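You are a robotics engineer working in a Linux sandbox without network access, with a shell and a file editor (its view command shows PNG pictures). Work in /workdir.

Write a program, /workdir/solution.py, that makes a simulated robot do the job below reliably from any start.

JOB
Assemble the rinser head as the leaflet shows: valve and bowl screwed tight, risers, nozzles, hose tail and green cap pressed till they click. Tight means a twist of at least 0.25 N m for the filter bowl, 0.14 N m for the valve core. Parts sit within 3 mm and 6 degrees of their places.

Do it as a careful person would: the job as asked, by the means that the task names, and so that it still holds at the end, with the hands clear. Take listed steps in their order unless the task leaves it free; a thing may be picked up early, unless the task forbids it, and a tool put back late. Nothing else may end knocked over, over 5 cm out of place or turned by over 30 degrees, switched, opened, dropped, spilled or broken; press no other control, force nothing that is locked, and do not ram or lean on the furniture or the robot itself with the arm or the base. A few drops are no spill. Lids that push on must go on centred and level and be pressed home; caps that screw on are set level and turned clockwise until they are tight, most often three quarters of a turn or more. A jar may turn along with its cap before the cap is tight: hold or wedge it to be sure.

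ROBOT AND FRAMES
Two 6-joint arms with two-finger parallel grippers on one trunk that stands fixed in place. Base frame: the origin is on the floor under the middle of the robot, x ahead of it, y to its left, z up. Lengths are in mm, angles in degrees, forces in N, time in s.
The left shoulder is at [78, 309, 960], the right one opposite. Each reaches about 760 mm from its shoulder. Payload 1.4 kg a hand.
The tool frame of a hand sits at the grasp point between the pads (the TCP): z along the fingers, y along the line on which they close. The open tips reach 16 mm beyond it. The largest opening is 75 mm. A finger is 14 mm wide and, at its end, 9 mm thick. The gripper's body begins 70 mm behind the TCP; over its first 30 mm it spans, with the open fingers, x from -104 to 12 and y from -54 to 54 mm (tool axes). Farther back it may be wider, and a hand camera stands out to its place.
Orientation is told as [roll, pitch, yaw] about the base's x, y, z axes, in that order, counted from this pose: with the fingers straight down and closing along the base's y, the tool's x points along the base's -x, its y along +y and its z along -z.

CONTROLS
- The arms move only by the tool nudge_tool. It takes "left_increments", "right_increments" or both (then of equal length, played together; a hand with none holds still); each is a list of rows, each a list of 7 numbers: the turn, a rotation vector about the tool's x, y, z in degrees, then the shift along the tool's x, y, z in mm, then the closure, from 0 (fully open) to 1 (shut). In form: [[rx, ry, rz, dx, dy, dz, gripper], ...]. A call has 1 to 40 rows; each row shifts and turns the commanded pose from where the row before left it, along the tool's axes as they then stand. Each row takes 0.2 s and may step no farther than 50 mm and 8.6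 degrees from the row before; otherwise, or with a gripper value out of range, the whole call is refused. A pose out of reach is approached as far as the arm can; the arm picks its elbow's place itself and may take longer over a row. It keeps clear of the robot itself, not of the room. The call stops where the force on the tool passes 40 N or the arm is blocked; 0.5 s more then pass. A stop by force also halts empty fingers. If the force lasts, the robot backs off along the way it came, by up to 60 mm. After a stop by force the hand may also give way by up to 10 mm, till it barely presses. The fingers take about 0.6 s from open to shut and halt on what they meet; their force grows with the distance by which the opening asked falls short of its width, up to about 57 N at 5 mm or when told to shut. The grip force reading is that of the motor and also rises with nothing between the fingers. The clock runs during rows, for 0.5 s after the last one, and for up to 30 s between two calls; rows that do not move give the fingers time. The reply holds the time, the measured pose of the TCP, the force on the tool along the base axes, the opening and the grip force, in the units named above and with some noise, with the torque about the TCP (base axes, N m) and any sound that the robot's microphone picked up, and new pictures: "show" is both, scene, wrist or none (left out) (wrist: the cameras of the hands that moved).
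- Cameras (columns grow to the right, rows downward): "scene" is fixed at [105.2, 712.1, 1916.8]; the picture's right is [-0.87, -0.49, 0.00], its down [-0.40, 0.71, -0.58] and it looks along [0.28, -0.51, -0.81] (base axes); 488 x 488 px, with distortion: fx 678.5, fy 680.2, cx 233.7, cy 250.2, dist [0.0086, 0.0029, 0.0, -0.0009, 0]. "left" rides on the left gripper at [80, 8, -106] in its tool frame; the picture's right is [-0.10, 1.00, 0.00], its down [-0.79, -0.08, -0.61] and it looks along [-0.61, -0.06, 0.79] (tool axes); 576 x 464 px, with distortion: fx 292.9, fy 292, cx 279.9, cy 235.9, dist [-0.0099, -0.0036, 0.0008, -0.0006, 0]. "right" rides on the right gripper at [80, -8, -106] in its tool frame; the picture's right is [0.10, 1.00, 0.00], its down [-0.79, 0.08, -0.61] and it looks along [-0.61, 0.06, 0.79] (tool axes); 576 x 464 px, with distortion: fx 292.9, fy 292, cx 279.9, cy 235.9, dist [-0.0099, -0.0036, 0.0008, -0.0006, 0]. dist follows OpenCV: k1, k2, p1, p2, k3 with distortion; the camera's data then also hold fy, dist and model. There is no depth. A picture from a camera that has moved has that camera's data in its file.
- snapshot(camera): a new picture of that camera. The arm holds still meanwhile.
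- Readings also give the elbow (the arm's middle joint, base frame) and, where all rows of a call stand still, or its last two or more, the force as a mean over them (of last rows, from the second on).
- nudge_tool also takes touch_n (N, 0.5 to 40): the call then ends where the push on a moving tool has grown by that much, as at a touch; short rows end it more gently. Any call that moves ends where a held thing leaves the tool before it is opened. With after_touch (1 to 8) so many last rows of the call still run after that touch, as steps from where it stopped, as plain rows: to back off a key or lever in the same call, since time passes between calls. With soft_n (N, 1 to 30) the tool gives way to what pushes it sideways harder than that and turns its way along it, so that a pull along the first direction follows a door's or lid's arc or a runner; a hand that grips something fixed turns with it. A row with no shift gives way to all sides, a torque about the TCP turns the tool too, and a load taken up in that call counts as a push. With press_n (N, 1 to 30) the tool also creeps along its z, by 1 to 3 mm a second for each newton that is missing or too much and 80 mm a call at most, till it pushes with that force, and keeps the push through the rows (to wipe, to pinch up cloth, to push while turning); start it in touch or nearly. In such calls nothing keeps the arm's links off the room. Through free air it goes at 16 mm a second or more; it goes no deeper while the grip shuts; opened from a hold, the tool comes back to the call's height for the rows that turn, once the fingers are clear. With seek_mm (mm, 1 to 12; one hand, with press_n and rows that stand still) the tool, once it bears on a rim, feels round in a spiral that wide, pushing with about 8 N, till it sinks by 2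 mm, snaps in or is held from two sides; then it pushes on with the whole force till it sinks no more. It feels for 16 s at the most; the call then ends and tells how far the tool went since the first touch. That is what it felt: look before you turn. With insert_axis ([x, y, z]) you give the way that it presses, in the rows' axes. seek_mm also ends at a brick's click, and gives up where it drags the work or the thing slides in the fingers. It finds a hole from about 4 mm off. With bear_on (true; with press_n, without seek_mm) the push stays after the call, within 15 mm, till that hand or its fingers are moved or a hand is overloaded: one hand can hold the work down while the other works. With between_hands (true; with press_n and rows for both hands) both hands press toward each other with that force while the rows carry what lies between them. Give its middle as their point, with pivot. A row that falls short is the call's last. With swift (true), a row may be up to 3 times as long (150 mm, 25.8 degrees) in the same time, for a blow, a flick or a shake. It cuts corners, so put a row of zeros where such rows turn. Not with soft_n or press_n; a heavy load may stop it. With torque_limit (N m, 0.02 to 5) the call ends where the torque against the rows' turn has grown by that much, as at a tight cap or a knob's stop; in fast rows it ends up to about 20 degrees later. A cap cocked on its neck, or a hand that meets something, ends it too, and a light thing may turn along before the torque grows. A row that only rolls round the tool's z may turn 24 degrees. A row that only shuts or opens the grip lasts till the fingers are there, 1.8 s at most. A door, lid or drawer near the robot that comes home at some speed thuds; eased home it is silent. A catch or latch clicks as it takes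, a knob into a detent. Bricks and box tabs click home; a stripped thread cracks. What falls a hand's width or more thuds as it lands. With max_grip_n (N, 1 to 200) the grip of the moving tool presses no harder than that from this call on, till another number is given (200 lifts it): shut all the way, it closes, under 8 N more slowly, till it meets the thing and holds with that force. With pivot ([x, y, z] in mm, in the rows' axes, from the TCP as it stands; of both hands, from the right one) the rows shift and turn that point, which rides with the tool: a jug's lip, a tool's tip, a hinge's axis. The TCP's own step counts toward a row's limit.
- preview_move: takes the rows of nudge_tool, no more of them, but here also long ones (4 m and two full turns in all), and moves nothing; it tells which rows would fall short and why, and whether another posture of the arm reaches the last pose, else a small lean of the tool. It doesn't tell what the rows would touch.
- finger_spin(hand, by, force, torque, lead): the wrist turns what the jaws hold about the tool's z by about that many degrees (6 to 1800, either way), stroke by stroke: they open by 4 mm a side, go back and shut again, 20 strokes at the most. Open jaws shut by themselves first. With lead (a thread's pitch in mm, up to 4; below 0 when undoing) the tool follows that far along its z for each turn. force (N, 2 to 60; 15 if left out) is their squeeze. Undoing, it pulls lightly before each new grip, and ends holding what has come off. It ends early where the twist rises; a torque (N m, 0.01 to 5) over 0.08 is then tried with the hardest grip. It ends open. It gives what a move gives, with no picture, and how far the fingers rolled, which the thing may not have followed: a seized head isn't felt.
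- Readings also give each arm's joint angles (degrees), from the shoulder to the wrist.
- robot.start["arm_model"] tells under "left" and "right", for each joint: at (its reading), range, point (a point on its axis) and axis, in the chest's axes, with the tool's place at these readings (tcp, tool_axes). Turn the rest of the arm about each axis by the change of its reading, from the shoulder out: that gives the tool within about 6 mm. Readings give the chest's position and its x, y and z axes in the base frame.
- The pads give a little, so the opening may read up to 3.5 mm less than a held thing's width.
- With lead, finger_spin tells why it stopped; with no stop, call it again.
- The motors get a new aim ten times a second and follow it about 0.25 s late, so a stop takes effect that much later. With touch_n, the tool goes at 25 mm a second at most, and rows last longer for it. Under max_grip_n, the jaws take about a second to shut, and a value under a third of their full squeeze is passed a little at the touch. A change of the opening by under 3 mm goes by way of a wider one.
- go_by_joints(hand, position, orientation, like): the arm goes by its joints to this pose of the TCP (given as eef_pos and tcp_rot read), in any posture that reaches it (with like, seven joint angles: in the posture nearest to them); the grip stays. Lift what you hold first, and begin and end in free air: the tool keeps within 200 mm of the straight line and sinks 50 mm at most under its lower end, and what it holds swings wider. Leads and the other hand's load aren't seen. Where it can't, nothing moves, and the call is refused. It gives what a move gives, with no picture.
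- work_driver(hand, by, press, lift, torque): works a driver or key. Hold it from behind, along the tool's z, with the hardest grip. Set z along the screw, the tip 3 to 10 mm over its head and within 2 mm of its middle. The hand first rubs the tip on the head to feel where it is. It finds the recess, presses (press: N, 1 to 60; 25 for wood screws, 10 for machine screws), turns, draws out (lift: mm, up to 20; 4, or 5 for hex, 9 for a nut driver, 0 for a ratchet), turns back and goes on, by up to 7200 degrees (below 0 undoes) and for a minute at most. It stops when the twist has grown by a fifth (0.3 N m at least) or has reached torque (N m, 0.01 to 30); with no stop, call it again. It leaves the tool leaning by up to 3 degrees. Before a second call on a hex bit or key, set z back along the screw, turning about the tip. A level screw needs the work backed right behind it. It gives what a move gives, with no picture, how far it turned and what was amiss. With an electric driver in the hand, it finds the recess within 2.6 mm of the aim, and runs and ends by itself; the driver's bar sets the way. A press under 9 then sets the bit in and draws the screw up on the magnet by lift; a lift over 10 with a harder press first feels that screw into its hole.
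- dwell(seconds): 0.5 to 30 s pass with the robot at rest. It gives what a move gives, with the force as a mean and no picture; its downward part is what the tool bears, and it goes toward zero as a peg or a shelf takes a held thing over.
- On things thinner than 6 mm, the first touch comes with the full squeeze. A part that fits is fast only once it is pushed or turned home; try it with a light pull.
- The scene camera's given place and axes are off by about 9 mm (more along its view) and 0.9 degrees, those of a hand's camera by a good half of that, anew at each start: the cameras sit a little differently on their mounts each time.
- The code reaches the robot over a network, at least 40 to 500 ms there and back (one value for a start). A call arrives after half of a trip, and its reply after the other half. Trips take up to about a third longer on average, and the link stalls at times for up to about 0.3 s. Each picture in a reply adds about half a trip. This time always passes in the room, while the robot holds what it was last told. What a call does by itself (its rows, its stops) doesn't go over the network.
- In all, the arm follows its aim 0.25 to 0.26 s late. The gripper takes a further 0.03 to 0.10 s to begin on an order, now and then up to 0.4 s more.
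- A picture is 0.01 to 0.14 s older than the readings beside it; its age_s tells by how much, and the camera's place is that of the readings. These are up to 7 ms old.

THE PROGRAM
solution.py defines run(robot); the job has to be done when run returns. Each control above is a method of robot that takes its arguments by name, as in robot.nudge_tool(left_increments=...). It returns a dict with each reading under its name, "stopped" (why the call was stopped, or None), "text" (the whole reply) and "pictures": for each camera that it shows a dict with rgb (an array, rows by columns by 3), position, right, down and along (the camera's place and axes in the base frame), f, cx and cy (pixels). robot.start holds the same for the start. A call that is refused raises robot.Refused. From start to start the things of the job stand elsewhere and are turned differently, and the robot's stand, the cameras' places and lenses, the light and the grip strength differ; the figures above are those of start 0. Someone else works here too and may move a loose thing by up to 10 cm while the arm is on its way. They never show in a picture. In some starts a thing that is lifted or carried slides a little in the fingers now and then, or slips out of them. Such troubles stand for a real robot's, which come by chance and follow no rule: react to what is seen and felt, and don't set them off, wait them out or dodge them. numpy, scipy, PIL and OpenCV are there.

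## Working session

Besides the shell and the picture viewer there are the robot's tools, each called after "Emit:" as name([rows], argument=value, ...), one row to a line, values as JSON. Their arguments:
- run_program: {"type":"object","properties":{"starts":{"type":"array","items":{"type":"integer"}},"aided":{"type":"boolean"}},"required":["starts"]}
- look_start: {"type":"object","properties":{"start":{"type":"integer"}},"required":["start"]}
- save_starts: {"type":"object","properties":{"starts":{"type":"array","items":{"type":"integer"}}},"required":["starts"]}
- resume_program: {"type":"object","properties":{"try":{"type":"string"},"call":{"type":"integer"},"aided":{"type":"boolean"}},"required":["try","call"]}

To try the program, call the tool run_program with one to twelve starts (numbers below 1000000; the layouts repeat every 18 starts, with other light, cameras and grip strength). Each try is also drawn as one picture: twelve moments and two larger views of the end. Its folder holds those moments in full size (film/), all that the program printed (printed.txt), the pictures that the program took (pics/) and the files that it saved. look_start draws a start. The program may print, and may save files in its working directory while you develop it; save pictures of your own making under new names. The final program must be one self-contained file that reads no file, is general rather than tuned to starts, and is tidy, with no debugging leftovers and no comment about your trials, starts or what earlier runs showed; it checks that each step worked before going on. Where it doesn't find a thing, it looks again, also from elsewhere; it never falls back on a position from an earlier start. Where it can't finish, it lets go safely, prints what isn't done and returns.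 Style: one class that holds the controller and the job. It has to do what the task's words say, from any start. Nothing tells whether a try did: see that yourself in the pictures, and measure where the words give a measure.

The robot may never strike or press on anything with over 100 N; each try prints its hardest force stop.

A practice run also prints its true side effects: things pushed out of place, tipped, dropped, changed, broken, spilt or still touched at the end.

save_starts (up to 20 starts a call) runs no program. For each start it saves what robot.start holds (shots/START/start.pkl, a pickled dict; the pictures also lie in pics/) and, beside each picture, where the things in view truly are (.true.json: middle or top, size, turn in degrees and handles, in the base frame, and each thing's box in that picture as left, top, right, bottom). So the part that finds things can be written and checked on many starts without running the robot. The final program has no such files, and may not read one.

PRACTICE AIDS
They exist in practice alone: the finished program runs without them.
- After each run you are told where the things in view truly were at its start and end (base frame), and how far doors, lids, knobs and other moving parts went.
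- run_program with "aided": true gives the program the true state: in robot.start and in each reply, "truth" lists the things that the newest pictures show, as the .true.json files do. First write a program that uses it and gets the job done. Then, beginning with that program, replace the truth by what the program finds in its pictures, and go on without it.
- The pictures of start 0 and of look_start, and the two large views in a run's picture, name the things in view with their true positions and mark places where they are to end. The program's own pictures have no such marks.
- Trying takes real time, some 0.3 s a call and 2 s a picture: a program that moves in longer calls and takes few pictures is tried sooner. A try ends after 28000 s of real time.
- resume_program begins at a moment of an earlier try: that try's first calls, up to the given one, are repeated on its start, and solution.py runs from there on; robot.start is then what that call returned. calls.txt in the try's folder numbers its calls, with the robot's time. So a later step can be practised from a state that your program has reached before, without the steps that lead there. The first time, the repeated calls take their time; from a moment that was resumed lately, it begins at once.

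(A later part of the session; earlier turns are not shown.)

```bash
cd /workdir; cat src/d_calib.py src/e_find.py
```

```text
# ---------------------------------------------------------------- the controller and the job

SIGHT_DOUBT = np.diag([0.15] * 3 + [0.003] * 3)


class RinserAssembly:
    """Finds the parts with the hand cameras and builds the rinser head from them."""

    def __init__(self, robot):
        self.robot, self.reading = robot, robot.start
        self.aim = {hand: self.tool_reading(hand) for hand in HANDS}
        self.gap = dict.fromkeys(HANDS, FULL_GAP)
        self.sense = {hand: np.zeros(6) for hand in HANDS}  # the way that each joint last moved
        self.bias = dict.fromkeys(HANDS, USUAL_BIAS)  # what the joints miss their aim by, hereabouts
        self.fix = dict.fromkeys(HANDS, np.eye(4))  # what the calibration is off by, hereabouts
        self.clicks = 0  # those heard to take, less those heard to let go
        self.held = dict.fromkeys(HANDS)
        self.error = {hand: np.zeros(15) for hand in HANDS}  # joint offsets, base shift, camera seat
        self.error_doubt, self.mount_seen, self.mount_told, self.cloth = {}, {}, {}, {}
        self.sightings, self.landmarks, self.parts = [], {}, []
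        self.inland = None  # a map of how far each spot lies inside the table's edge

    # ------------------------------------------------------------ calibration

    def tool_reading(self, hand):
        axes = Rotation.from_euler("xyz", self.reading[hand + "_tcp_rot"], degrees=True).as_matrix()
        return frame(self.reading[hand + "_eef_pos"], axes @ FINGERS_DOWN)

    def joints(self, hand):
        return np.delete(np.array(self.reading[hand + "_joint angles"], float), 2)

    def links(self, hand):
        return bent(self.joints(hand), inverse(hand, self.aim[hand]) - self.joints(hand))

    def tool(self, hand):
        """Where the tool truly is."""
        rounding = inv(forward(hand, self.joints(hand))) @ self.tool_reading(hand)
        return self.fix[hand] @ true_forward(hand, self.links(hand), self.error[hand]) @ rounding

    def mount(self, hand):
        return self.mount_told[hand] @ twist(self.error[hand][9:])

    def raw_view(self, hand):
        picture = self.reading["pictures"][hand]
        left, _, right = np.linalg.svd(np.array([picture["right"], picture["down"], picture["along"]], float).T)
        told = frame(picture["position"], left @ right)
        return Record(hand=hand, rgb=np.ascontiguousarray(picture["rgb"]), dist=picture["dist"], q=self.links(hand),
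                      focal=np.array([picture["f"], picture["fy"]]), centre=np.array([picture["cx"], picture["cy"]]),
                      gap=self.reading[hand + "_finger_gap"], on_tool=inv(self.tool_reading(hand)) @ told,
                      on_arm=inv(forward(hand, self.joints(hand))) @ told)

    def eye_of(self, view, change=np.zeros(15)):
        error = self.error[view.hand] + change
        return self.fix[view.hand] @ true_forward(view.hand, view.q, error) @ view.on_arm @ twist(error[9:])

    def eye_doubt(self, view):
        """Covariances of the camera's pose: from the arm's unknown error, and from the play of its joints."""
        back = inv(self.eye_of(view))
        slopes = slopes_of(lambda change: untwist(back @ self.eye_of(view, change)), 15)[1]
        play = slopes[:, :6] * JOINT_PLAY
        return slopes @ self.error_doubt[view.hand] @ slopes.T, play @ play.T + SIGHT_DOUBT

    def develop(self, view):
        """Adds to a raw view the camera's true pose, the hand's outline and the colours."""
        view.eye, view.clear = self.eye_of(view), clear_of_gripper(view, self.mount(view.hand))
        cloth, usual = cloth_colour(view), self.cloth[view.hand]
        exposure = 0 if cloth is None or np.ptp(cloth - usual) > 0.06 else np.clip((cloth - usual).mean(), -0.4, 0.4)
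        view.colours, view.edges = colour_shares(view.rgb, usual + exposure), edge_field(view.rgb)
        view.bench = over_bench(view, self.inland)
        return view

    def know_camera(self, views):
        """Learns a hand camera's seat and colour cast from its first raw views."""
        hand, first = views[0].hand, views[0].on_tool
        self.mount_told[hand] = first @ twist(np.mean([untwist(inv(first) @ view.on_tool) for view in views], 0))
        self.mount_seen[hand] = fit_mount(views, self.mount_told[hand])
        self.error[hand][9:] = self.mount_seen[hand][0]
        for view in views:
            view.eye, view.clear = self.eye_of(view), clear_of_gripper(view, self.mount(hand))
        self.cloth[hand] = np.median([c for c in map(cloth_colour, views) if c is not None], 0)
        self.adjust()

    def adjust(self):
        """One least-squares step for both arms' errors and the landmarks' poses, from all sightings."""
        size = 15 * len(HANDS) + 3 * len(LANDMARKS)
        information, pull = np.eye(size) * 1e-4, np.zeros(size)
        for k, hand in enumerate(HANDS):
            arm, seat = slice(15 * k, 15 * k + 9), slice(15 * k + 9, 15 * k + 15)
            seen, weight = self.mount_seen.get(hand, (np.zeros(6), np.eye(6)))
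            information[arm, arm] += error_prior(hand)
            information[seat, seat] += weight
            pull[arm] -= error_prior(hand) @ self.error[hand][:9]
            pull[seat] -= weight @ (self.error[hand][9:] - seen)
        for sighting in self.sightings:
            def miss(change):
                pose = self.landmarks[sighting.kind].pose @ planar(*change[15:17], 0, change[17])
                return untwist(inv(self.eye_of(sighting.view, change[:15])) @ pose @ inv(sighting.pose))

            now, slopes = slopes_of(miss, 18)
            play = slopes[:, :6] * JOINT_PLAY
            weight = inv(sighting.doubt + play @ play.T + SIGHT_DOUBT)
            if sighting.weighed:
                weight /= max(1, now @ weight @ now / 12)
            sighting.weighed = True
            index = np.r_[15 * HANDS.index(sighting.view.hand) + np.arange(15),
                          30 + 3 * LANDMARKS.index(sighting.kind) + np.arange(3)]
            information[np.ix_(index, index)] += slopes.T @ weight @ slopes
            pull[index] -= slopes.T @ weight @ now
        doubt = inv(information)
        step = doubt @ pull
        for k, hand in enumerate(HANDS):
            mine = slice(15 * k, 15 * k + 15)
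            self.error[hand], self.error_doubt[hand] = self.error[hand] + step[mine], doubt[mine, mine]
        for kind, (x, y, yaw) in zip(LANDMARKS, step[30:].reshape(-1, 3)):
            if kind in self.landmarks:
                self.landmarks[kind].pose = self.landmarks[kind].pose @ planar(x, y, 0, yaw)

    def sight(self, shape, view, guess, doubt, reaches, screens=()):
        """Measures a landmark's full pose from one view, whose own pose has that doubt."""
        return fit_shape(shape, [view], lambda x: view.eye @ twist(x) @ inv(view.eye) @ guess,
                         doubt, reaches, screens)

    def add_sighting(self, kind, view):
        """Looks for a landmark in a view, and improves the calibration if it shows well."""
        view.eye, known = self.eye_of(view), self.landmarks.get(kind)
        doubt = 4 * sum(self.eye_doubt(view))
        if known and np.trace(doubt[3:, 3:]) < 4:
            guesses = [known.pose]
        else:
            guesses = search_flat(kind, view, known and known.pose)
        guesses = [pose for pose in guesses if marks_shown(kind, view, pose) >= 4]
        doubt = doubt + np.diag([9, 9, 9, 0.1, 0.1, 0.1])
        fits = [(self.sight(SHAPES[kind], view, pose, doubt, (14, 7, 4, 3, 2)), pose) for pose in guesses]
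        if not fits:
            return
        fit, guess = max(fits, key=lambda pair: pair[0].matched)
        fit = self.sight(SHAPES[kind], view, fit.pose, [20, 20, 20, 4, 4, 4], (1.5, 1.5))
        if fit.matched > 60 and fit.quality > 0.45:
            self.landmarks.setdefault(kind, Record(kind=kind, pose=guess, lost=False))
            self.sightings.append(Record(view=view, kind=kind, pose=inv(view.eye) @ fit.pose, doubt=fit.doubt,
                                         weighed=False))
            self.adjust()

    def calibrate(self, views):
        """Finds the manifold and the board in the views and learns from them where the hands truly are."""
        def coverage(pair):
            slab = SHAPES[pair[0]][0]
            share = plan_view(pair[1], slab.colour, TABLE + slab.middle[2] + slab.half[2], 8.0)[1]
            return cv2.blur(share, (33, 33)).max() / slab.half[0] / slab.half[1]

        for kind, view in sorted(itertools.product(LANDMARKS, views), key=coverage, reverse=True):
            self.add_sighting(kind, view)
        self.adjust()
        for view in views:
            view.eye = self.eye_of(view)
            information, pull = inv(self.eye_doubt(view)[1]), np.zeros(6)
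            for sighting in (s for s in self.sightings if s.view is view):
                weight = inv(sighting.doubt + SIGHT_DOUBT)
                information += weight
                pull += weight @ untwist(inv(view.eye) @ self.landmarks[sighting.kind].pose @ inv(sighting.pose))
            view.eye = view.eye @ twist(np.linalg.solve(information, pull))
        self.map_table(views)

    def map_table(self, views):
        """Maps the table's outline from where the views agree on the cloth."""
        cloth, seen = np.sum([plan_view(view, "cloth", TABLE, 4.0)[1:] for view in views], 0)
        cloth = cv2.morphologyEx(np.uint8(cloth > 0.75 * seen), cv2.MORPH_OPEN, np.ones((5, 5)))
        table = cv2.fillConvexPoly(np.uint8(seen == 0), cv2.convexHull(cv2.findNonZero(cloth)), 1)
        self.inland = 4 * cv2.distanceTransform(table, cv2.DIST_L2, 3)
        for view in views:
            view.bench = over_bench(view, self.inland)

    # ------------------------------------------------------------ finding the parts

    def things(self, but=()):
        return [thing for thing in [*self.landmarks.values(), *self.parts] if all(thing is not b for b in but)]

    def loose(self):
        return [part for part in self.parts if part.seat is None]

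    def fitted(self):
        return [part for part in self.parts if part.seat is not None]

    def floor_under(self, points):
        """Height of the table, the board or the manifold under each point."""
        floor = np.full(points.shape[:-1], TABLE)
        for thing in self.landmarks.values():
            local = apply(inv(thing.pose), points)
            for solid in (s for s in SHAPES[thing.kind] if s.radii is None):
                over = (np.abs(local - solid.middle)[..., :2] < solid.half[:2] - 1).all(-1)
                floor = np.where(over, np.maximum(floor, TABLE + solid.middle[2] + solid.half[2]), floor)
        return floor

    def rested(self, kind, poses):
        """The poses, raised or lowered till the part touches what is beneath it."""
        points = CORNERS[kind] @ np.swapaxes(poses[..., :3, :3], -1, -2) + poses[..., None, :3, 3]
        poses = poses.copy()
        poses[..., 2, 3] += (self.floor_under(points) - points[..., 2]).max(-1)
        return poses

    def likely_spots(self, kind, views, count, near=None, within=np.inf, but=()):
        """Places on the bench where the views agree on a part's colour, the likeliest first."""
        cell = 4.0
        xs, ys = (np.arange(low + 8, high - 8, cell) for low, high in BENCH.T)
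        if near is not None:
            xs, ys = xs[np.abs(xs - near[0]) < within + 30], ys[np.abs(ys - near[1]) < within + 30]
        grid = np.stack(np.meshgrid(xs, ys, TABLE), -1)[:, :, 0]
        grid[..., 2] = self.floor_under(grid)
        votes = 0
        for height in {min(RADIUS[kind], HEIGHT[kind] / 2), HEIGHT[kind] / 2}:
            points, total, seen = grid + Z * height, 0, 0.5
            for view in views:
                pixels = pixels_of(view, points)
                weight = sample(view.bench, pixels, cv2.INTER_NEAREST) * (300 / norm(points - view.eye[:3, 3], axis=-1))
                total, seen = total + weight * share_of(view, COLOUR[KEY_COLOUR[kind]], pixels), seen + weight
            level = total / seen
            for thing in self.things(but):
                if thing.kind != "board":
                    level[distance_to(SHAPES[thing.kind], apply(inv(thing.pose), points)) < 4] = 0
            votes = np.maximum(votes, level)
        blur = (0.8 if kind == "seal" else 0.35) * SIZE[kind] / cell
        votes = cv2.GaussianBlur(votes ** 2, (0, 0), blur) - 0.8 * cv2.GaussianBlur(votes ** 2, (0, 0), 2.5 * blur)
        peaks = (votes == cv2.dilate(votes, np.ones((5, 5)))) & (votes > 0.008) & (inland_at(self.inland, grid) > 3)
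        if near is not None:
            peaks &= norm(grid[..., :2] - near[:2], axis=-1) < within
        return grid[peaks][np.argsort(-votes[peaks])[:count]]

    def best_views(self, views, point, count):
        """The views that show a point and its surroundings best."""
        def worth(view):
            pixels = pixels_of(view, point + 15 * ring(8))
            return sample(view.bench, pixels, cv2.INTER_NEAREST).mean() / norm(point - view.eye[:3, 3])

        return [view for view in sorted(views, key=worth, reverse=True)[:count] if worth(view) > 0]

    def refined(self, kind, pose, views, screens, lean=0.0):
        """A resting part fitted to its edges near a pose, free to lean by about so much."""
        def fitted(pose, reaches):
            for rounds in (reaches[:-2], reaches[-2:]):
                pose = pose if lean else self.rested(kind, pose)
                middle = apply(pose, Z * HEIGHT[kind] / 2)
                fit = fit_shape(SHAPES[kind], views, lambda x: frame(middle) @ twist(x) @ frame(-middle) @ pose,
                                [6, 6, 3 if lean else 1.2, lean + 0.01, lean + 0.01, 10], rounds, screens)
                pose = fit.pose
            return rated(kind, fit, views, screens)

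        fits = [fitted(pose, (9, 4, 3, 2, 1.5))]
        if kind in SHINY:
            middle, span = apply(pose, Z * HEIGHT[kind] / 2), np.arange(-9, 9.1, 1.2)
            places = np.array([frame(middle + [dx, dy, 0]) for dx in span for dy in span])
            rows = [places @ turn(Z * yaw) @ frame(-middle) @ pose for yaw in ((0,) if pose[2, 2] > 0.99 else (-9, 0, 9))]
            fits.append(fitted(np.concatenate(rows)[match_map(kind, rows, views, screens).argmax()], (3, 2, 1.5)))
        fit = max(fits, key=lambda fit: fit.score)
        score = fit.score + (0.4 * jet_shown(fit.pose, views) if kind == "nozzle" else 0)
        return Record(kind=kind, pose=fit.pose, seat=None, lost=False, net=fit.net, score=score)

    def screens_near(self, spot, size, but):
        return [thing for thing in self.things(but)
                if thing.kind != "board" and norm(middle_of(thing) - spot) < SIZE[thing.kind] + size + 60]

    def identify(self, kind, views, spot, but=()):
        """The pose near a spot in which a part of this kind suits the views best, or None."""
        views, screens = self.best_views(views, spot + Z * 10, 4), self.screens_near(spot, SIZE[kind], but)
        steps = np.arange(-3, 4) * np.clip(SIZE[kind] / 8, 3, 6)
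        places = np.array([frame(spot + [dx, dy, 0]) for dx in steps for dy in steps])
        tries = []
        for tilt in TILTS[kind] if views else ():
            yaws = range(0, 180, 6) if kind == "bar" else range(0, 360, 20) if tilt % 180 else (0,)
            for yaw in yaws[:len(yaws) // 2] if tilt and kind in BOTH_WAYS_UP else yaws:
                poses = self.rested(kind, places @ turn(Z * yaw) @ turn(Y * tilt) @ shift(z=-HEIGHT[kind] / 2))
                net = colour_match(kind, poses, views, screens)[0]
                tries.append((net.max(), tilt, poses[net.argmax()]))
        tries.sort(key=lambda attempt: -attempt[0])
        chosen = []
        for net, tilt, pose in tries:
            alike = [angle_between(pose[:3, 2], other[:3, 2]) for other_tilt, other in chosen if other_tilt == tilt]
            if net > 0.5 * tries[0][0] > 0 and len(alike) < 2 and min(alike, default=180) > 70:
                chosen.append((tilt, pose))
        fits = [self.refined(kind, pose, views, screens) for _, pose in chosen]
        most = max([fit.net for fit in fits] + [1])
        best = max(fits, key=lambda fit: fit.score + 0.5 * fit.net / most + 0.05 * fit.pose[2, 2], default=None)
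        if best and kind != "seal":
            leaning = self.refined(kind, best.pose, views, screens, 2.5 if kind == "bar" else 6)
            if leaning.score > best.score + 0.12 and angle_between(leaning.pose[:3, 2], best.pose[:3, 2]) > 1.5:
                return leaning
        return best

    def search(self, kind, views, count, near=None, within=np.inf, but=()):
        """Up to so many loose parts of a kind, apart from those already known."""
        fits, found, least = [], [], LEAST_SCORE.get(kind, 0.9)
        for spot in self.likely_spots(kind, views, count + 8, near, within, but):
            fits += [fit for fit in [self.identify(kind, views, spot, but)] if fit and fit.score > least]
            found = []
            for fit in sorted(fits, key=lambda fit: -fit.score):
                points = apply(fit.pose, SKIN[kind].points)
                others = [thing for thing in self.things(but) + found if thing.kind != "board"]
                if all(np.mean(distance_to(SHAPES[o.kind], apply(inv(o.pose), points)) < 1) < 0.12 for o in others):
                    found.append(fit)
            if sum(fit.score > least + 0.35 for fit in found) >= count:
                break
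        return found[:count]
```

```bash
cd /workdir; cat dev/harness.py dev/exp.py dev/exp_now.py dev/boot.py dev/plantest.py dev/fnd.py dev/cal.py dev/mysheet.py
```

```text
exec(open('/workdir/dev/boot.py').read())
import builtins,traceback,copy
_log=open('log.txt','a')
def log(*a): builtins.print(*a,file=_log,flush=True)
STD=('eef_pos','tcp_rot','ft_force','mean force','wrist_torque','finger_gap','finger_force','joint angles','elbow','joints allow','chest ','time_s')
class Proxy:
    def __init__(s,robot): s.r=robot; s.start=robot.start; s.Refused=robot.Refused; s.n=0; s.J=None; s.truth={}; s.note(robot.start); s.last=robot.start; s.verbose=1
    def note(s,r):
        for t in r.get('truth') or []: pass
        if r.get('truth'): s.seen=r['truth']
    def __getattr__(s,name):
        f=getattr(s.r,name)
        def call(**k):
            r=f(**k); s.n+=1; s.note(r)
            h=k.get('hand') or ('left' if 'left_increments' in k else 'right')
            if name=='preview_move': log(f'[{s.n}] preview',r['text']); return r
            s.last=r; fn=sys._getframe(1); chain=[]
            while fn and len(chain)<4:
                if fn.f_code.co_name not in('play','follow','call','run','<module>'): chain.append(fn.f_code.co_name)
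                fn=fn.f_back
            ex=[l for l in r['text'].split('\n') if l.strip() and not any(x in l[:25] for x in STD) and not l.startswith('truth')]
            opts={a:b for a,b in k.items() if not a.endswith('increments') and a not in('hand','show')}
            rows=len(k.get(h+'_increments',[]))
            if s.verbose or r['stopped'] or ex: log(f"[{s.n}] {r['time_s']} {'<'.join(chain[:2])} {h[0]}{rows} {opts or ''} F={r[h+'_ft_force']} g={r[h+'_finger_gap']}/{r[h+'_finger_force']}",*([e[:300] for e in ex] or [r['stopped'] or '']))
            return r
        return call
def keyof(r): return np.r_[r['time_s'],r['left_eef_pos'],r['right_eef_pos']]
def slim(o,seen):
    "drops big arrays from views"
    if isinstance(o,Record) and hasattr(o,'rgb') and id(o) not in seen:
        seen[id(o)]=(o,{k:o.__dict__.pop(k) for k in('colours','bench','clear','edges') if k in o.__dict__})
def checkpoint(J,name,**extra):
    seen={}
    for v in [s.view for s in J.sightings]+list(extra.get('views',[]))+list(getattr(J,'views',[])): slim(v,seen)
    d={k:v for k,v in J.__dict__.items() if k not in('robot','reading')}
    f=f'/workdir/cache/ck/{os.path.basename(os.getcwd())}_{J.robot.n}_{os.getpid()}'
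    pickle.dump((d,extra,J.robot.n),open(f+'.pkl','wb')); np.save(f+'.npy',keyof(J.reading))
    for o,kept in seen.values(): o.__dict__.update(kept)
    log(f'CHECKPOINT {name} call {J.robot.n}')
def restore(J):
    if J.reading['time_s']==0: return None
    fs=sorted(glob.glob('/workdir/cache/ck/*.npy'),key=lambda f:(norm(np.load(f)-keyof(J.reading)).round(1),-os.path.getmtime(f)))
    d,extra,n=pickle.load(open(fs[0][:-4]+'.pkl','rb')); log('RESTORED',fs[0],norm(np.load(fs[0])-keyof(J.reading)))
    J.__dict__.update(d); J.robot.n=n
    for v in getattr(J,'views',[]): e=v.eye; J.develop(v); v.eye=e; v.bench=over_bench(v,J.inland)
    return extra
def truth_pose(t):
    k=KIND[t['name']]
    if t['tilt']<1: return upright(t)
    return frame(t['centre'])@turn(Z*t['yaw'])@turn(Y*t['tilt'])@shift(z=-HEIGHT[k]/2)
_shots=[0]
def save_view(J,v,things=(),label='',z=1.5,box=None):
    _shots[0]+=1; name=f'{J.robot.n:04d}_{label}'.replace(' ','_')
    os.makedirs('my',exist_ok=True)
    cv2.imwrite(f'my/{name}.jpg',overlay(v,things,z,box,1.2,name)[...,::-1])
    d={k:x for k,x in v.__dict__.items() if k not in('colours','bench','clear','rgb','edges')}
    pickle.dump((d,cv2.imencode('.png',v.rgb)[1],list(things),J.mount(v.hand),J.cloth[v.hand],J.robot.last.get('truth')),open(f'my/{name}.pkl','wb'))
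exec(open('/workdir/dev/exp.py').read())
def run(robot):
    t0=time.process_time()
    try: experiment(Proxy(robot))
    except Exception: log(traceback.format_exc()); print('EXC')
    import resource; log('cpu',round(time.process_time()-t0),'rss',resource.getrusage(0).ru_maxrss//1024)
START=int(os.getcwd().split('start')[-1].split('_')[0])
def tru(J,kind,near):
    T=[t for t in J.robot.last.get('truth') or [] if KIND.get(t['name'])==kind]
    if not T: return None
    return min(T,key=lambda t:norm(near-np.array(t['centre'])))
def say(J,part,label,*more):
    t=tru(J,part.kind,middle_of(part)); M=tru(J,'manifold',np.zeros(3))
    if t is None: return log('  ##',label,part.kind,middle_of(part).round(1),*more)
    c=np.array(t['centre'])
    rel=(apply(inv(upright(M)),c)-Z*(DECK+HEIGHT[part.kind]/2)).round(1) if M and norm(c-M['centre'])<170 else ''
    log('  ##',label,part.kind,'err',(middle_of(part)-c).round(1),'tilt %.1f/%d'%(angle_between(part.pose[:3,2],Z),t['tilt']),'yaw',t['yaw'],rel,*more)
class Dev(RinserAssembly):
    def picture(s,hand):
        s._v=super().picture(hand); return s._v
    def take_bearings(s,view,kinds=LANDMARKS):
        a=s.tool(view.hand)[:3,3]; ok=super().take_bearings(view,kinds); log('  bearings',ok,(s.tool(view.hand)[:3,3]-a).round(1))
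        if not ok and len(kinds)==1: save_view(s,view,[('manifold',s.landmarks['manifold'].pose)],'nobear')
        return ok
    def track(s,part,view):
        a=middle_of(part); c=super().track(part,view); say(s,part,'track',(middle_of(part)-a).round(1),'same' if c is not None else 'LOST' if part.lost else 'OTHER')
        save_view(s,view,[(part.kind,part.pose)],'look '+part.kind); return c
    def see_in_hand(s,view):
        p=s.held[view.hand]; b=p.in_hand; f=super().see_in_hand(view); d=untwist(p.in_hand@inv(b))
        say(s,p,'held','d',d[[0,1,2,4]].round(1),'q %.2f s %.2f'%(f.quality,f.score)); save_view(s,view,[(p.kind,p.pose)],'held '+p.kind); return f
    def see_seat(s,view,step):
        P=super().see_seat(view,step); M=s.landmarks['manifold'].pose
        if P is not M: log('  seat',(apply(inv(M)@P,step.place)-step.place).round(1))
        return P
    def see_fitted(s,part,view):
        r=super().see_fitted(part,view); say(s,part,'FITTED','rise',r and round(r,1),'clicks',s.clicks); save_view(s,view,[(part.kind,part.pose)],'fitted '+part.kind); return r
    def notice_gaps(s,view):
        super().notice_gaps(view)
        for p in s.parts:
            if p.lost: say(s,p,'GAP')
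    def next_move(s,step):
        m=super().next_move(step); d=lambda T:f"{np.degrees(np.arccos(-T[2,2]*.999999))*np.sign(T[2,0]):.0f}"
        log('MOVE',m.part.kind,m.hand,'final' if m.final else 'to %s'%m.place[:3,3].round(),d(m.pick),'>',d(m.place@m.grasp.pose),'cost %.0f'%m.cost,'t',s.reading['time_s']); return m
    def line_up(s,hand,step):
        s._l=super().line_up(hand,step); s._step=step; return s._l
    def slide(s,hand,goal,step=12,**o):
        a=s.foot(hand); r=super().slide(hand,goal,step,**o)
        if sys._getframe(1).f_code.co_name=='enter' and step<2: log('  foot',a,'->',s.foot(hand),'F',s.reading[hand+'_ft_force'])
        return r
    def foot(s,hand):
        if s.held[hand] and hasattr(s,'_l'): return ((s._l[1]@s.tool(hand)@s.held[hand].in_hand)[:3,3]-Z*s._step.place[2]).round(1)
    def push(s,hand,point,forces,rows=3,**o):
        r=super().push(hand,point,forces,rows,**o)
        if sys._getframe(1).f_code.co_name=='press': log('  push',forces[1],s.foot(hand),'F',s.reading[hand+'_ft_force'],'clicks',s.clicks)
        return r
    def advance(s,step):
        try: return super().advance(step)
        except Setback as e: log('SETBACK',e,'|',' '.join(f.name for f in traceback.extract_tb(e.__traceback__)[2:])); raise
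    def look_for(s,kind,near=None):
        log('LOOKFOR',kind,near); super().look_for(kind,near); say(s,s.parts[-1],'found')
    def __getstate__(s): return {}
def begin(robot):
    J=Dev(robot); robot.verbose=0
    if restore(J) is None:
        views=J.survey()
        for kind,count in PARTS.items(): J.parts+=J.search(kind,views,count)
        log('FOUND',len(J.parts),[(p.kind,round(angle_between(p.pose[:3,2],Z))) for p in J.parts if p.pose[2,2]<.999])
        for s in J.sightings: slim(s.view,{})
        J.sightings=[]; mark(J,'survey',views=views); del views
    else:
        for p in J.fitted(): p.step=next(t for t in LEAFLET if t.kind==p.kind and norm(t.place-p.step.place)<1e-6)
    return J
def mark(J,name,**extra):
    J.play('right',[J.aim['right']]); J.__dict__.pop('_v',0); checkpoint(J,name,**extra)
exec(open('/workdir/dev/exp_now.py').read())
def tighten(s,part):
    hand,grasp,tools=s.stroke_for(part); log('STROKE',hand,len(tools)*6,'lean',angle_between(-tools[0][:3,2],Z).round(),grasp.pose[:3,3])
    s.gap[hand]=grasp.width+16; s.travel(hand,frame(s.way_back(tools[0])*55)@tools[0],show='wrist'); s.take_bearings(s.picture(hand),['manifold'])
    s.approach(hand,tools[0],s.way_back(tools[0]),(30,12,0)); pitch={'bowl':1.5,'core':1}[part.kind]; total=0; drop=0
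    for k in range(16):
        P=shift(z=-drop)@tools
        if k: s.follow(hand,s.motors_for(hand,P[::-3])); s.approach(hand,P[0],Z,(0,))
        s.grip(hand,part,grasp.width); tip=part.in_hand[:3,3]; Q=s.motors_for(hand,P)
        loads=np.array([s.load(hand,tip,4)]*len(Q))
        stop=s.follow(hand,Q,loads,torque_limit=0.15,show='wrist')
        n=np.argmin([norm(t[:3,:3]-s.tool(hand)[:3,:3]) for t in P]); total+=6*n; drop=pitch*total/360
        say(s,part,f'stroke {k} total {total}','twist %.2f'%s.twist_on(hand,part),'off',(s.tool(hand)-P[n])[:3,3].round(1),s.reading[hand+'_ft_force'],s.reading[hand+'_finger_gap'],stop or '')
        if stop and len(P)-n>8: break
        s.push(hand,tip,(4,0),1); s.held[hand]=None; s.set_gap(hand,grasp.width+16)
    mark(s,'tightish'); T=s.tool(hand); c=part.pose[:3,3]
    for a in range(2,46,2):
        g=frame(c)@turn(-Z*a)@frame(-c)@T; s.follow(hand,s.motors_for(hand,g[None]),s.load(hand,tip,4),show='wrist'); M=tru(s,'manifold',c)
        say(s,part,f'a {a}','turned %.1f'%-untwist(s.tool(hand)@inv(T))[5],'twist %.2f'%s.twist_on(hand,part),M and M['yaw'],sounds_in(s.reading['text']) or '')
        if START in(3,4) and s.twist_on(hand,part)>.55: break
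    s.push(hand,tip,(4,0),2); part.seat=part.seat-Z*drop; part.pose=shift(z=-drop)@part.pose; s.release(hand,show='wrist'); s.see_fitted(part,s.picture(hand)); part.fast=True
Dev.tighten=tighten
def experiment(robot):
    J=begin(robot)
    steps={0:[10],3:[10],4:[7,8,9],8:[7,8,9],13:range(7),16:range(7)}[START]
    for i in steps:
        J.carry_out(LEAFLET[i]); mark(J,f'step {i}')
import sys,os; sys.path.insert(0,'/workdir/dev')
import pickle,time,glob
def assemble(): return ''.join(open(f).read() for f in sorted(glob.glob('/workdir/src/[a-z]_*.py')))
_src=assemble(); _fn=f'/tmp/rinser_{os.getpid()}.py'; open(_fn,'w').write(_src); exec(compile(_src,_fn,'exec'))
cv2.setNumThreads(1)
import vw
np.set_printoptions(precision=2,suppress=True,linewidth=200)
KIND={'rinser manifold':'manifold','bowl seal':'seal','filter cartridge':'cartridge','spray bar':'bar','filter bowl':'bowl','hose tail':'tail','valve core':'core','valve cap':'cap','riser pipe':'riser','spray nozzle':'nozzle','rinser parts board':'board'}
def runname(s): return f'00{6 if s<9 else 7}_start{s}'
def load(s):
    P=vw.pics(runname(s)); J=RinserAssembly(Record(start=P[0][3])); V=[]; T={}
    for i,c,p,r in P:
        if 'cmd' in r: J.aim={h:frame(*r['cmd'][h]) for h in HANDS}
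        if c!='scene': J.reading=r; v=J.raw_view(c); v.tag=r.get('tag'); V.append(v)
        for t in r.get('truth',[]):
            if t['name'] in KIND and not any(k[0]==KIND[t['name']] and norm(np.subtract(k[1],t['centre']))<8 for k in T): T[KIND[t['name']],tuple(t['centre'])]=t
    return J,V,[dict(t,kind=k[0]) for k,t in T.items()]
def overlay(v,things,z=2,box=None,gain=1,label=None):
    im=cv2.resize(np.clip(v.rgb*float(gain),0,255).astype(np.uint8),None,fx=z,fy=z,interpolation=cv2.INTER_CUBIC)
    for kind,pose in things:
        pts=outline(SHAPES[kind],(inv(pose)@v.eye)[:3,3])[0]
        for u in pixels_of(v,apply(pose,pts)):
            if np.abs(u).max()<2000: cv2.circle(im,tuple(np.round((u+.5)*z-.5).astype(int)),1 if z>1.5 else 0,(255,0,255),-1)
    if box is not None:
        c,w=box; u=np.round((pixels_of(v,c)+.5)*z).astype(int); im=cv2.getRectSubPix(im,(int(w*z),int(w*z)),(float(u[0]),float(u[1])))
    im=np.ascontiguousarray(im[::-1,::-1])
    if label is not None: cv2.putText(im,str(label),(3,12),0,0.45,(80,255,80),1)
    return im
def pmap(f,items):
    import multiprocessing as mp
    with mp.get_context('fork').Pool(2) as p: return p.map(f,items,1)
def upright(t): return planar(*t['centre'][:2],t['foot_top_z'][0],t['yaw'])
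def tcache(s): return pickle.load(open(f'/workdir/cache/t{s}.pkl','rb'))
PAINT=dict(cloth=(60,45,60),wood=(150,120,80),grey=(110,120,130),blue=(40,100,255),brass=(255,120,0),steel=(255,0,255),black=(0,0,0),white=(255,255,255),yellow=(255,255,0),red=(255,0,0),glass=(0,200,200),green=(0,220,0),brown=(70,30,0),navy=(0,0,120))
def painted(v): return np.clip(np.tensordot(v.colours/255,np.array([PAINT[n] for n in COLOUR],float),(0,0))*(.4+.6*v.clear[...,None]),0,255).astype(np.uint8)[::-1,::-1]
def load_shot(f,colours=False):
    d,png,things,mount,cloth,truth=pickle.load(open(f,'rb')); v=Record(**d); v.rgb=cv2.imdecode(png,1); v.clear=clear_of_gripper(v,mount); v.mount=mount; v.truth=truth
    if colours: v.colours=colour_shares(v.rgb,cloth); v.bench=over_bench(v,None); v.edges=edge_field(v.rgb)
    return v,things
exec(open('/workdir/dev/boot.py').read())
def truth_pose(t):
    k=t['kind']
    if t['tilt']<1: return upright(t)
    R=turn(Z*t['yaw'])@turn(Y*t['tilt']); return frame(t['centre'])@R@shift(z=-HEIGHT[k]/2)
def seats(M): return [(t.kind,M@frame(t.place+Z*t.slack)) for t in LEAFLET]
def desc(T): return f"{np.degrees(np.arccos(-T[2,2]))*np.sign(T[2,0]):.0f}"+(f"/{np.degrees(np.arcsin(abs(T[2,1]))):.0f}" if abs(T[2,1])>.05 else '')
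def one(s):
    J,V,T=pickle.load(open(f'/workdir/cache/{s}.pkl','rb')); t0=time.time(); out=''
    J.parts=[Record(kind=t['kind'],pose=truth_pose(t),seat=None) for t in T if t['kind'] in PARTS]
    for p in J.parts:
        if abs(p.pose[2,2]-1)>1e-4: p.pose=J.rested(p.kind,p.pose)
    for st in LEAFLET:
        out+=f' {st.kind[:3]}:'
        for n in range(6):
            try: m=J.next_move(st)
            except Setback: out+='FAIL'; m=Record(part=[p for p in J.loose() if p.kind==st.kind][0]); break
            out+=(f'({m.part.kind})' if m.part.kind!=st.kind else '' if any(g is m.grasp for g in GRASPS[st.kind]) else '(any)')+f"{m.hand[0].upper()}{desc(m.pick)}>{desc(m.place@m.grasp.pose)}"+(f'[{m.cost:.0f}]' if n==0 else '')+('' if m.final else ','); m.part.pose=m.place
            if m.final: break
        m.part.pose=J.landmarks['manifold'].pose@frame(st.place); m.part.seat=st.place
    print(s,f'{time.time()-t0:.0f}s',out,flush=True)
if __name__=='__main__': pmap(one,[int(a) for a in sys.argv[1:]] or range(18))
exec(open('/workdir/dev/boot.py').read())
def cache(s):
    J,V,T=pickle.load(open(f'/workdir/cache/{s}.pkl','rb'))
    for v in V:
        e=v.eye; J.develop(v); v.eye=e; v.bench=over_bench(v,J.inland)
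    return J,V,T
def tcentre(p):
    P=apply(p.pose,CORNERS[p.kind]); return (P.min(0)+P.max(0))/2
def report(J,T):
    out=''; sc=[]; err=[]
    for t in T:
        if t['kind'] in LANDMARKS: continue
        c=[p for p in J.parts if p.kind==t['kind'] and norm(middle_of(p)-t['centre'])<12]
        if not c: out+=f" MISS {t['kind']} {t['centre']} {t['tilt']};"; continue
        p=c[0]; p.ok=1; e=middle_of(p)-t['centre']; tilt=angle_between(p.pose[:3,2],Z); d=abs(tilt-t['tilt']); sc.append((round(float(p.score),2),p.kind)); err.append(norm(e))
        if p.kind in('riser','cartridge'): d=min(d,abs(180-tilt-t['tilt']))
        if norm(e)>3.5 or d>4: out+=f" {p.kind} e={e.round(1)} tilt {tilt:.0f}/{t['tilt']} sc {p.score:.2f};"
    for p in J.parts:
        if not hasattr(p,'ok'): out+=f" FALSE {p.kind} {middle_of(p).round()} {p.score:.2f};"
    return f"med {np.median(err):.1f} low {sorted(sc)[:2]}"+out
def one(s):
    J,V,T=cache(s); t=time.time(); S=[v for v in V if v.tag=='survey']; extra=[]
    for k,n in PARTS.items():
        f=J.search(k,S,n); J.parts+=f[:n]; extra+=[(k,middle_of(p).round().tolist(),round(float(p.score),2)) for p in f[n:]]
    print(s,f'{time.time()-t:.0f}s',report(J,T),extra or '',flush=True)
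if __name__=='__main__': pmap(one,[int(a) for a in sys.argv[1:]] or range(18))
exec(open('/workdir/dev/boot.py').read())
def one(s):
    J,V,T=load(s); t=time.time(); S=[v for v in V if v.tag=='survey']
    for h in HANDS: J.know_camera([v for v in S if v.hand==h])
    for v in S: J.develop(v)
    J.calibrate(S); out=f'{s} {time.time()-t:.0f}s '+' '.join(h[0]+k[0]+str(sum(a.view.hand==h and a.kind==k for a in J.sightings)) for h in HANDS for k in LANDMARKS)
    for k in LANDMARKS:
        tr=[t for t in T if t['kind']==k][0]
        if k in J.landmarks: p=J.landmarks[k].pose; out+=f" {k[0]} {(p[:2,3]-tr['centre'][:2]).round(1)} {(heading(p[:,0])-tr['yaw']+180)%360-180:.1f}"
    E=np.array([untwist(inv(J.eye_of(a.view))@J.landmarks[a.kind].pose@inv(a.pose)) for a in J.sightings])
    out+=f" res {np.sqrt((E**2).mean(0)).round(1)}"
    print(out,flush=True)
    for v in V:
        if v.tag!='survey': J.develop(v)
    for v in V: v.colours=v.edges=None
    J.robot=None; J.reading=None
    pickle.dump((J,V,T),open(f'/workdir/cache/{s}.pkl','wb'))
if __name__=='__main__': pmap(one,[int(a) for a in sys.argv[1:]] or range(18))
"usage: mysheet.py RUN pattern [n] : sheet of crops of my shots, with and without overlay"
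exec(open('/workdir/dev/boot.py').read())
import re
def sheet_of(files,name,w=130,z=2.4,n=4,plain=True):
    ims=[]
    for f in files:
        v,things=load_shot(f); k,P=things[0]; c=apply(P,Z*HEIGHT[k]/2); lab=f.split('/')[-3][-7:]+' '+os.path.basename(f)[:-4]
        if plain: ims.append(overlay(v,[],z,(c,w),1.3,lab))
        ims.append(overlay(v,things,z,(c,w),1.3,None if plain else lab))
    vw.sheet(ims,n,name)
if __name__=='__main__':
    a=sys.argv[1:]; files=[f for f in sorted(glob.glob(f'/workdir/runs/{a[0]}/my/*.pkl')) if re.search(a[1],f)][:int(a[2]) if len(a)>2 else 6]
    sheet_of(files,'a',*( [int(a[3]),312/int(a[3])] if len(a)>3 else []))
```

```bash
cd /workdir; cat src/b_shapes.py
```

```text
# ---------------------------------------------------------------- the shapes of things

TABLE = 740.0
BENCH = np.array([[300.0, -480.0], [700.0, 520.0]])  # the stretch that the arms work on, as far as it is table


def block(colour, size, at):
    """A box whose underside has its middle at the given point."""
    half = np.array(size) / 2
    return Record(colour=colour, half=half, middle=at + half * Z, radii=None)


def drum(colour, low, high, radii, bore=0.0, at=(0.0, 0.0)):
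    """An upright cylinder or cone, with a bore; with no height it is only a mark on a face."""
    radii = np.ones(2) * radii
    half = np.array([radii.max(), radii.max(), (high - low) / 2])
    return Record(colour=colour, half=half, middle=np.r_[at, (low + high) / 2], radii=radii, bore=bore, round=False)


def hoop(colour, radius, cord):
    """A level ring of round cord."""
    return Record(**{**vars(drum(colour, 0, 2 * cord, radius + cord, radius - cord)), "round": True})


DECK = 24.6  # height of the manifold's top face
RISER_PORTS = ((-60.0, 46.0), (60.0, 46.0))
HOSE_PORT, VALVE_BOSS, NECK = (-90.0, -35.0), (-22.0, -35.0), (68.0, -35.0)
BAR_HOLES = (-75.0, -25.0, 25.0, 75.0)

SHAPES = {
    "manifold": [block("grey", (239.3, 149.5, 20.6), (0, 0, DECK - 20.6)),
                 *(drum("blue", DECK, DECK + 1.8, 12.4, 8.2, port) for port in RISER_PORTS),
                 drum("blue", DECK, DECK + 1.8, 10.35, 6.1, HOSE_PORT),
                 drum("brass", DECK, DECK + 6.3, 11.25, 7.4, VALVE_BOSS),
                 drum("grey", DECK, DECK + 11, 18.35, 15.7, NECK), drum("grey", DECK, DECK + 14.4, 5.45, 0, NECK)],
    "board": [block("wood", (299.5, 209.6, 9), (0, 0, 0)), block("wood", (290, 39.8, 16.6), (0, -78, 9)),
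              block("wood", (9.5, 56, 7.5), (0, 0, 9)),
              *(drum("brown", 25.6, 25.6, r, 0, (50 * k - 125, -78)) for k, r in enumerate([5.7] * 4 + [6.6, 7.6]))],
    "bar": [block("blue", (195.4, 25.4, 25.4), (0, 0, 0.3)), *(drum("navy", 26, 26, 5.35, 0, (x, 0)) for x in BAR_HOLES)],
    "riser": [drum("white", 0, 60, 8, 4.7)],
    "nozzle": [drum("yellow", 0, 8.2, 4.85), drum("yellow", 8.2, 18, 9.1), drum("yellow", 18, 25, (9.1, 5)),
               drum("black", 25, 25, 1.05)],
    "seal": [hoop("red", 21.7, 2.1)],
    "cartridge": [drum("blue", 0, 2.2, 14.8, 6.05), drum("white", 2.2, 57.8, 14.6), drum("blue", 57.8, 60, 14.8, 6.05)],
    "bowl": [drum("black", 0, 12, 24.9, 20), drum("glass", 12, 61.3, 23.7), drum("glass", 61.3, 64, (23.7, 21.2))],
    "core": [drum("steel", 0, 15, 6.85), drum("steel", 15, 28.9, 12.1), drum("steel", 28.9, 38.6, 4),
             drum("steel", 38.6, 40, (4, 3))],
    "cap": [drum("green", 0, 10, 8.6), drum("green", 10, 18, 17.3), drum("green", 18, 21, (17.3, 15))],
    "tail": [drum("brass", 0, 14, 5.9), drum("brass", 14, 26.6, 9.9), drum("brass", 26.6, 46, 5.7, 2.9)],
}
LANDMARKS = ("manifold", "board")
PARTS = {"bar": 1, "seal": 1, "cap": 1, "nozzle": 4, "cartridge": 1, "riser": 2, "bowl": 1, "tail": 1, "core": 1}
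KEY_COLOUR = {"bar": "blue", "seal": "red", "cap": "green", "nozzle": "yellow", "cartridge": "white", "riser": "white",
              "bowl": "glass", "tail": "brass", "core": "steel"}
TILTS = {"bar": (0,), "seal": (0,), "cap": (0, 49, 180), "nozzle": (0, 90, 122, 180), "cartridge": (0, 90),
         "riser": (0, 90), "bowl": (0, 90, 180), "tail": (0, 90), "core": (0, 71, 90, 126)}  # how each can rest
BOTH_WAYS_UP = ("riser", "cartridge", "seal")
SHINY = ("core", "tail", "bowl")  # these take on the colours round them, so their edges count for more
LEAST_SCORE = {"core": 0.45, "bowl": 0.55, "tail": 0.7}  # these show their colour less plainly than the others
HEIGHT = {kind: max(s.middle[2] + s.half[2] for s in shape) for kind, shape in SHAPES.items()}
RADIUS = {kind: max(s.half[1] for s in shape) for kind, shape in SHAPES.items()}
SIZE = {kind: norm([max(s.half[0] for s in shape), RADIUS[kind] * (shape[0].radii is None), HEIGHT[kind] / 2]) + 1
        for kind, shape in SHAPES.items()}


def middle_of(thing):
    return apply(thing.pose, Z * HEIGHT[thing.kind] / 2)


def distance_to(shape, points):
    """Signed distance from points, given in the shape's own frame, to its surface."""
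    nearest = np.full(points.shape[:-1], np.inf)
    for solid in shape:
        local = points - solid.middle
        if solid.radii is None:
            over = np.abs(local) - solid.half
        elif solid.half[2] > 0:
            out = np.hypot(local[..., 0], local[..., 1])
            wall = out - np.interp(local[..., 2], [-solid.half[2], solid.half[2]], solid.radii)
            if solid.bore:
                wall = np.maximum(wall, solid.bore - out)
            over = np.stack([wall, np.abs(local[..., 2]) - solid.half[2]], -1)
            if solid.round:
                over = norm(over + solid.half[2], axis=-1, keepdims=True) - solid.half[2]
        else:
            continue
        nearest = np.minimum(nearest, norm(np.maximum(over, 0), axis=-1) + np.minimum(over.max(-1), 0))
    return nearest


def edges_of(solid, eye):
    """Yields runs of points on the edges of a solid as seen from the eye, their tangents, and the ways into it."""
    def line(a, b):
        count = int(np.clip(norm(b - a) / 2.5, 2, 24))
        points = a + (b - a) * (np.arange(count)[:, None] + 0.5) / count
        return points, np.tile(unit(b - a), (count, 1)), solid.middle - points

    if solid.radii is None:
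        for axis, a, b in itertools.product(range(3), (-1, 1), (-1, 1)):
            if solid.half[axis] > 6:
                yield line(*[solid.middle + solid.half * np.roll([end, a, b], axis) for end in (-1, 1)])
        return
    if solid.round:
        cord, tangents = solid.middle + ring(40) * (solid.bore + solid.half[2]), np.cross(Z, ring(40))
        for aside in np.multiply.outer((-1, 1), unit(np.cross(tangents, eye - cord))):
            yield cord + solid.half[2] * aside, tangents, -aside
        return
    ends = [solid.middle - Z * solid.half[2], solid.middle + Z * solid.half[2]]
    for end, radius in list(zip(ends, solid.radii))[:2 if solid.half[2] else 1]:
        for size in filter(None, (radius, solid.bore)):
            spokes = ring(int(np.clip(2.5 * size, 12, 40)))
            yield end + size * spokes, np.cross(Z, spokes), solid.middle - end - (2 * size - radius - solid.bore) * spokes
    local = eye - solid.middle
    if solid.half[2] > 2:
        slope = (solid.radii[1] - solid.radii[0]) / (2 * solid.half[2])
        grazing = (solid.radii.mean() + slope * local[2]) / max(norm(local[:2]), 1e-6)
        if abs(grazing) < 1:
            for sense in (-1, 1):
                spoke = turn(Z * (heading(local) + sense * np.degrees(np.arccos(grazing))))[:3, 0]
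                yield line(ends[0] + spoke * solid.radii[0], ends[1] + spoke * solid.radii[1])


def hidden_by(shape, points, eye, steps=(0.8, 2, 3.5, 5.5, 8, 11, 15, 20, 26, 34, 45)):
    rays = points[:, None] + unit(eye - points)[:, None] * np.array(steps)[:, None]
    return distance_to([solid for solid in shape if solid.colour != "glass"], rays).min(1) < -0.2


def outline(shape, eye):
    """The visible edges of a shape: points, tangents, the ways into their solid, and its colour."""
    runs = [(*run, np.full(len(run[0]), COLOUR[solid.colour])) for solid in shape for run in edges_of(solid, eye)]
    fields = [np.concatenate(field) for field in zip(*runs)]
    seen = ~hidden_by(shape, fields[0], eye)
    return [field[seen] for field in fields]


def skin_of(shape, count):
    """About so many points spread over a shape's surface, with normals scaled by area, and colours."""
    solids = [solid for solid in shape if solid.half[2] > 0]
    step = np.sqrt(sum(7 * solid.half @ np.roll(solid.half, 1) for solid in solids) / count)

    def spread(half):
        number = max(int(round(2 * half / step)), 1)
        return (np.arange(number) + 0.5) * 2 * half / number - half, 2 * half / number

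    rows = []
    for solid in solids:
        patches = []
        if solid.radii is None:
            for axis, sense in itertools.product(range(3), (-1, 1)):
                depth, (us, du), (vs, dv) = solid.half[axis], *map(spread, np.roll(solid.half, -axis)[1:])
                patches += [(np.roll([sense * depth, u, v], axis), np.roll(X, axis) * sense * du * dv)
                            for u in us for v in vs]
        else:
            heights, tall = spread(solid.half[2])
            taper = (solid.radii[0] - solid.radii[1]) / (2 * solid.half[2])
            bands = [(solid.radii.mean() - taper * z, z, tall, taper * tall) for z in heights]
            for sense, radius in zip((-1, 1), solid.radii):
                offsets, wide = spread((radius - solid.bore) / 2)
                bands += [((radius + solid.bore) / 2 + r, sense * solid.half[2], 0, sense * wide) for r in offsets]
            for radius, z, out, up in bands:
                spokes = ring(max(int(2 * np.pi * radius / step), 4))
                patches += [(s * radius + Z * z, (s * out + Z * up) * 2 * np.pi * radius / len(spokes)) for s in spokes]
        rows += [(solid.middle + point, normal, COLOUR[solid.colour]) for point, normal in patches]
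    points, normals, colours = map(np.array, zip(*rows))
    outside = distance_to(shape, points + 0.3 * unit(normals)) > 0
    return Record(points=points[outside], normals=normals[outside], colours=colours[outside])


def hull_of(solid):
    """The corners of a solid, a round one taken as a polygon."""
    if solid.radii is None:
        return solid.middle + solid.half * list(itertools.product((-1, 1), repeat=3))
    return np.vstack([solid.middle + Z * end * solid.half[2] + ring(24) * r for end, r in zip((-1, 1), solid.radii)])


def corners_of(shape):
    """Points along the edges of a shape, among them those that it can rest on."""
    return np.vstack([np.vstack([run[0] for run in edges_of(solid, solid.middle)]) if solid.radii is None
                      else hull_of(solid) for solid in shape if solid.half[2] > 0])


SKIN = {kind: skin_of(SHAPES[kind], 200) for kind in PARTS}
CORNERS = {kind: corners_of(SHAPES[kind]) for kind in PARTS}

# One finger at no opening, in the tool's frame: its outer edge nearest the camera, its inner edge farthest from it.
FINGER_OUTER = np.array([[6.8, 2.5, 13.9], [7.2, 7.1, -13.5], [8.5, 21.6, -52.0], [5.8, 23.7, -66.2]])
FINGER_INNER = np.array([[4.7, 0.0, 14.5], [-4.4, 0.0, 14.4], [-16.5, -0.2, 0.1], [-45.6, 1.6, -33.2]])


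def finger_edges(gap):
    share = np.linspace(0.12, 0.88, 7)[:, None]
    points, tangents = [], []
    for side, corners in itertools.product((1, -1), (FINGER_OUTER, FINGER_INNER)):
        corners = (corners + Y * gap / 2) * [1, side, 1]
        for a, b in zip(corners, corners[1:]):
            points.append(a + (b - a) * share)
            tangents.append(np.tile(unit(b - a), (len(share), 1)))
    for side in (1, -1):
        points.append([(FINGER_OUTER[0] * [1, 0.5, 1] + Y * gap / 2) * [1, side, 1]] * 2)
        tangents.append([Y] * 2)
    return np.vstack(points), np.vstack(tangents)
```

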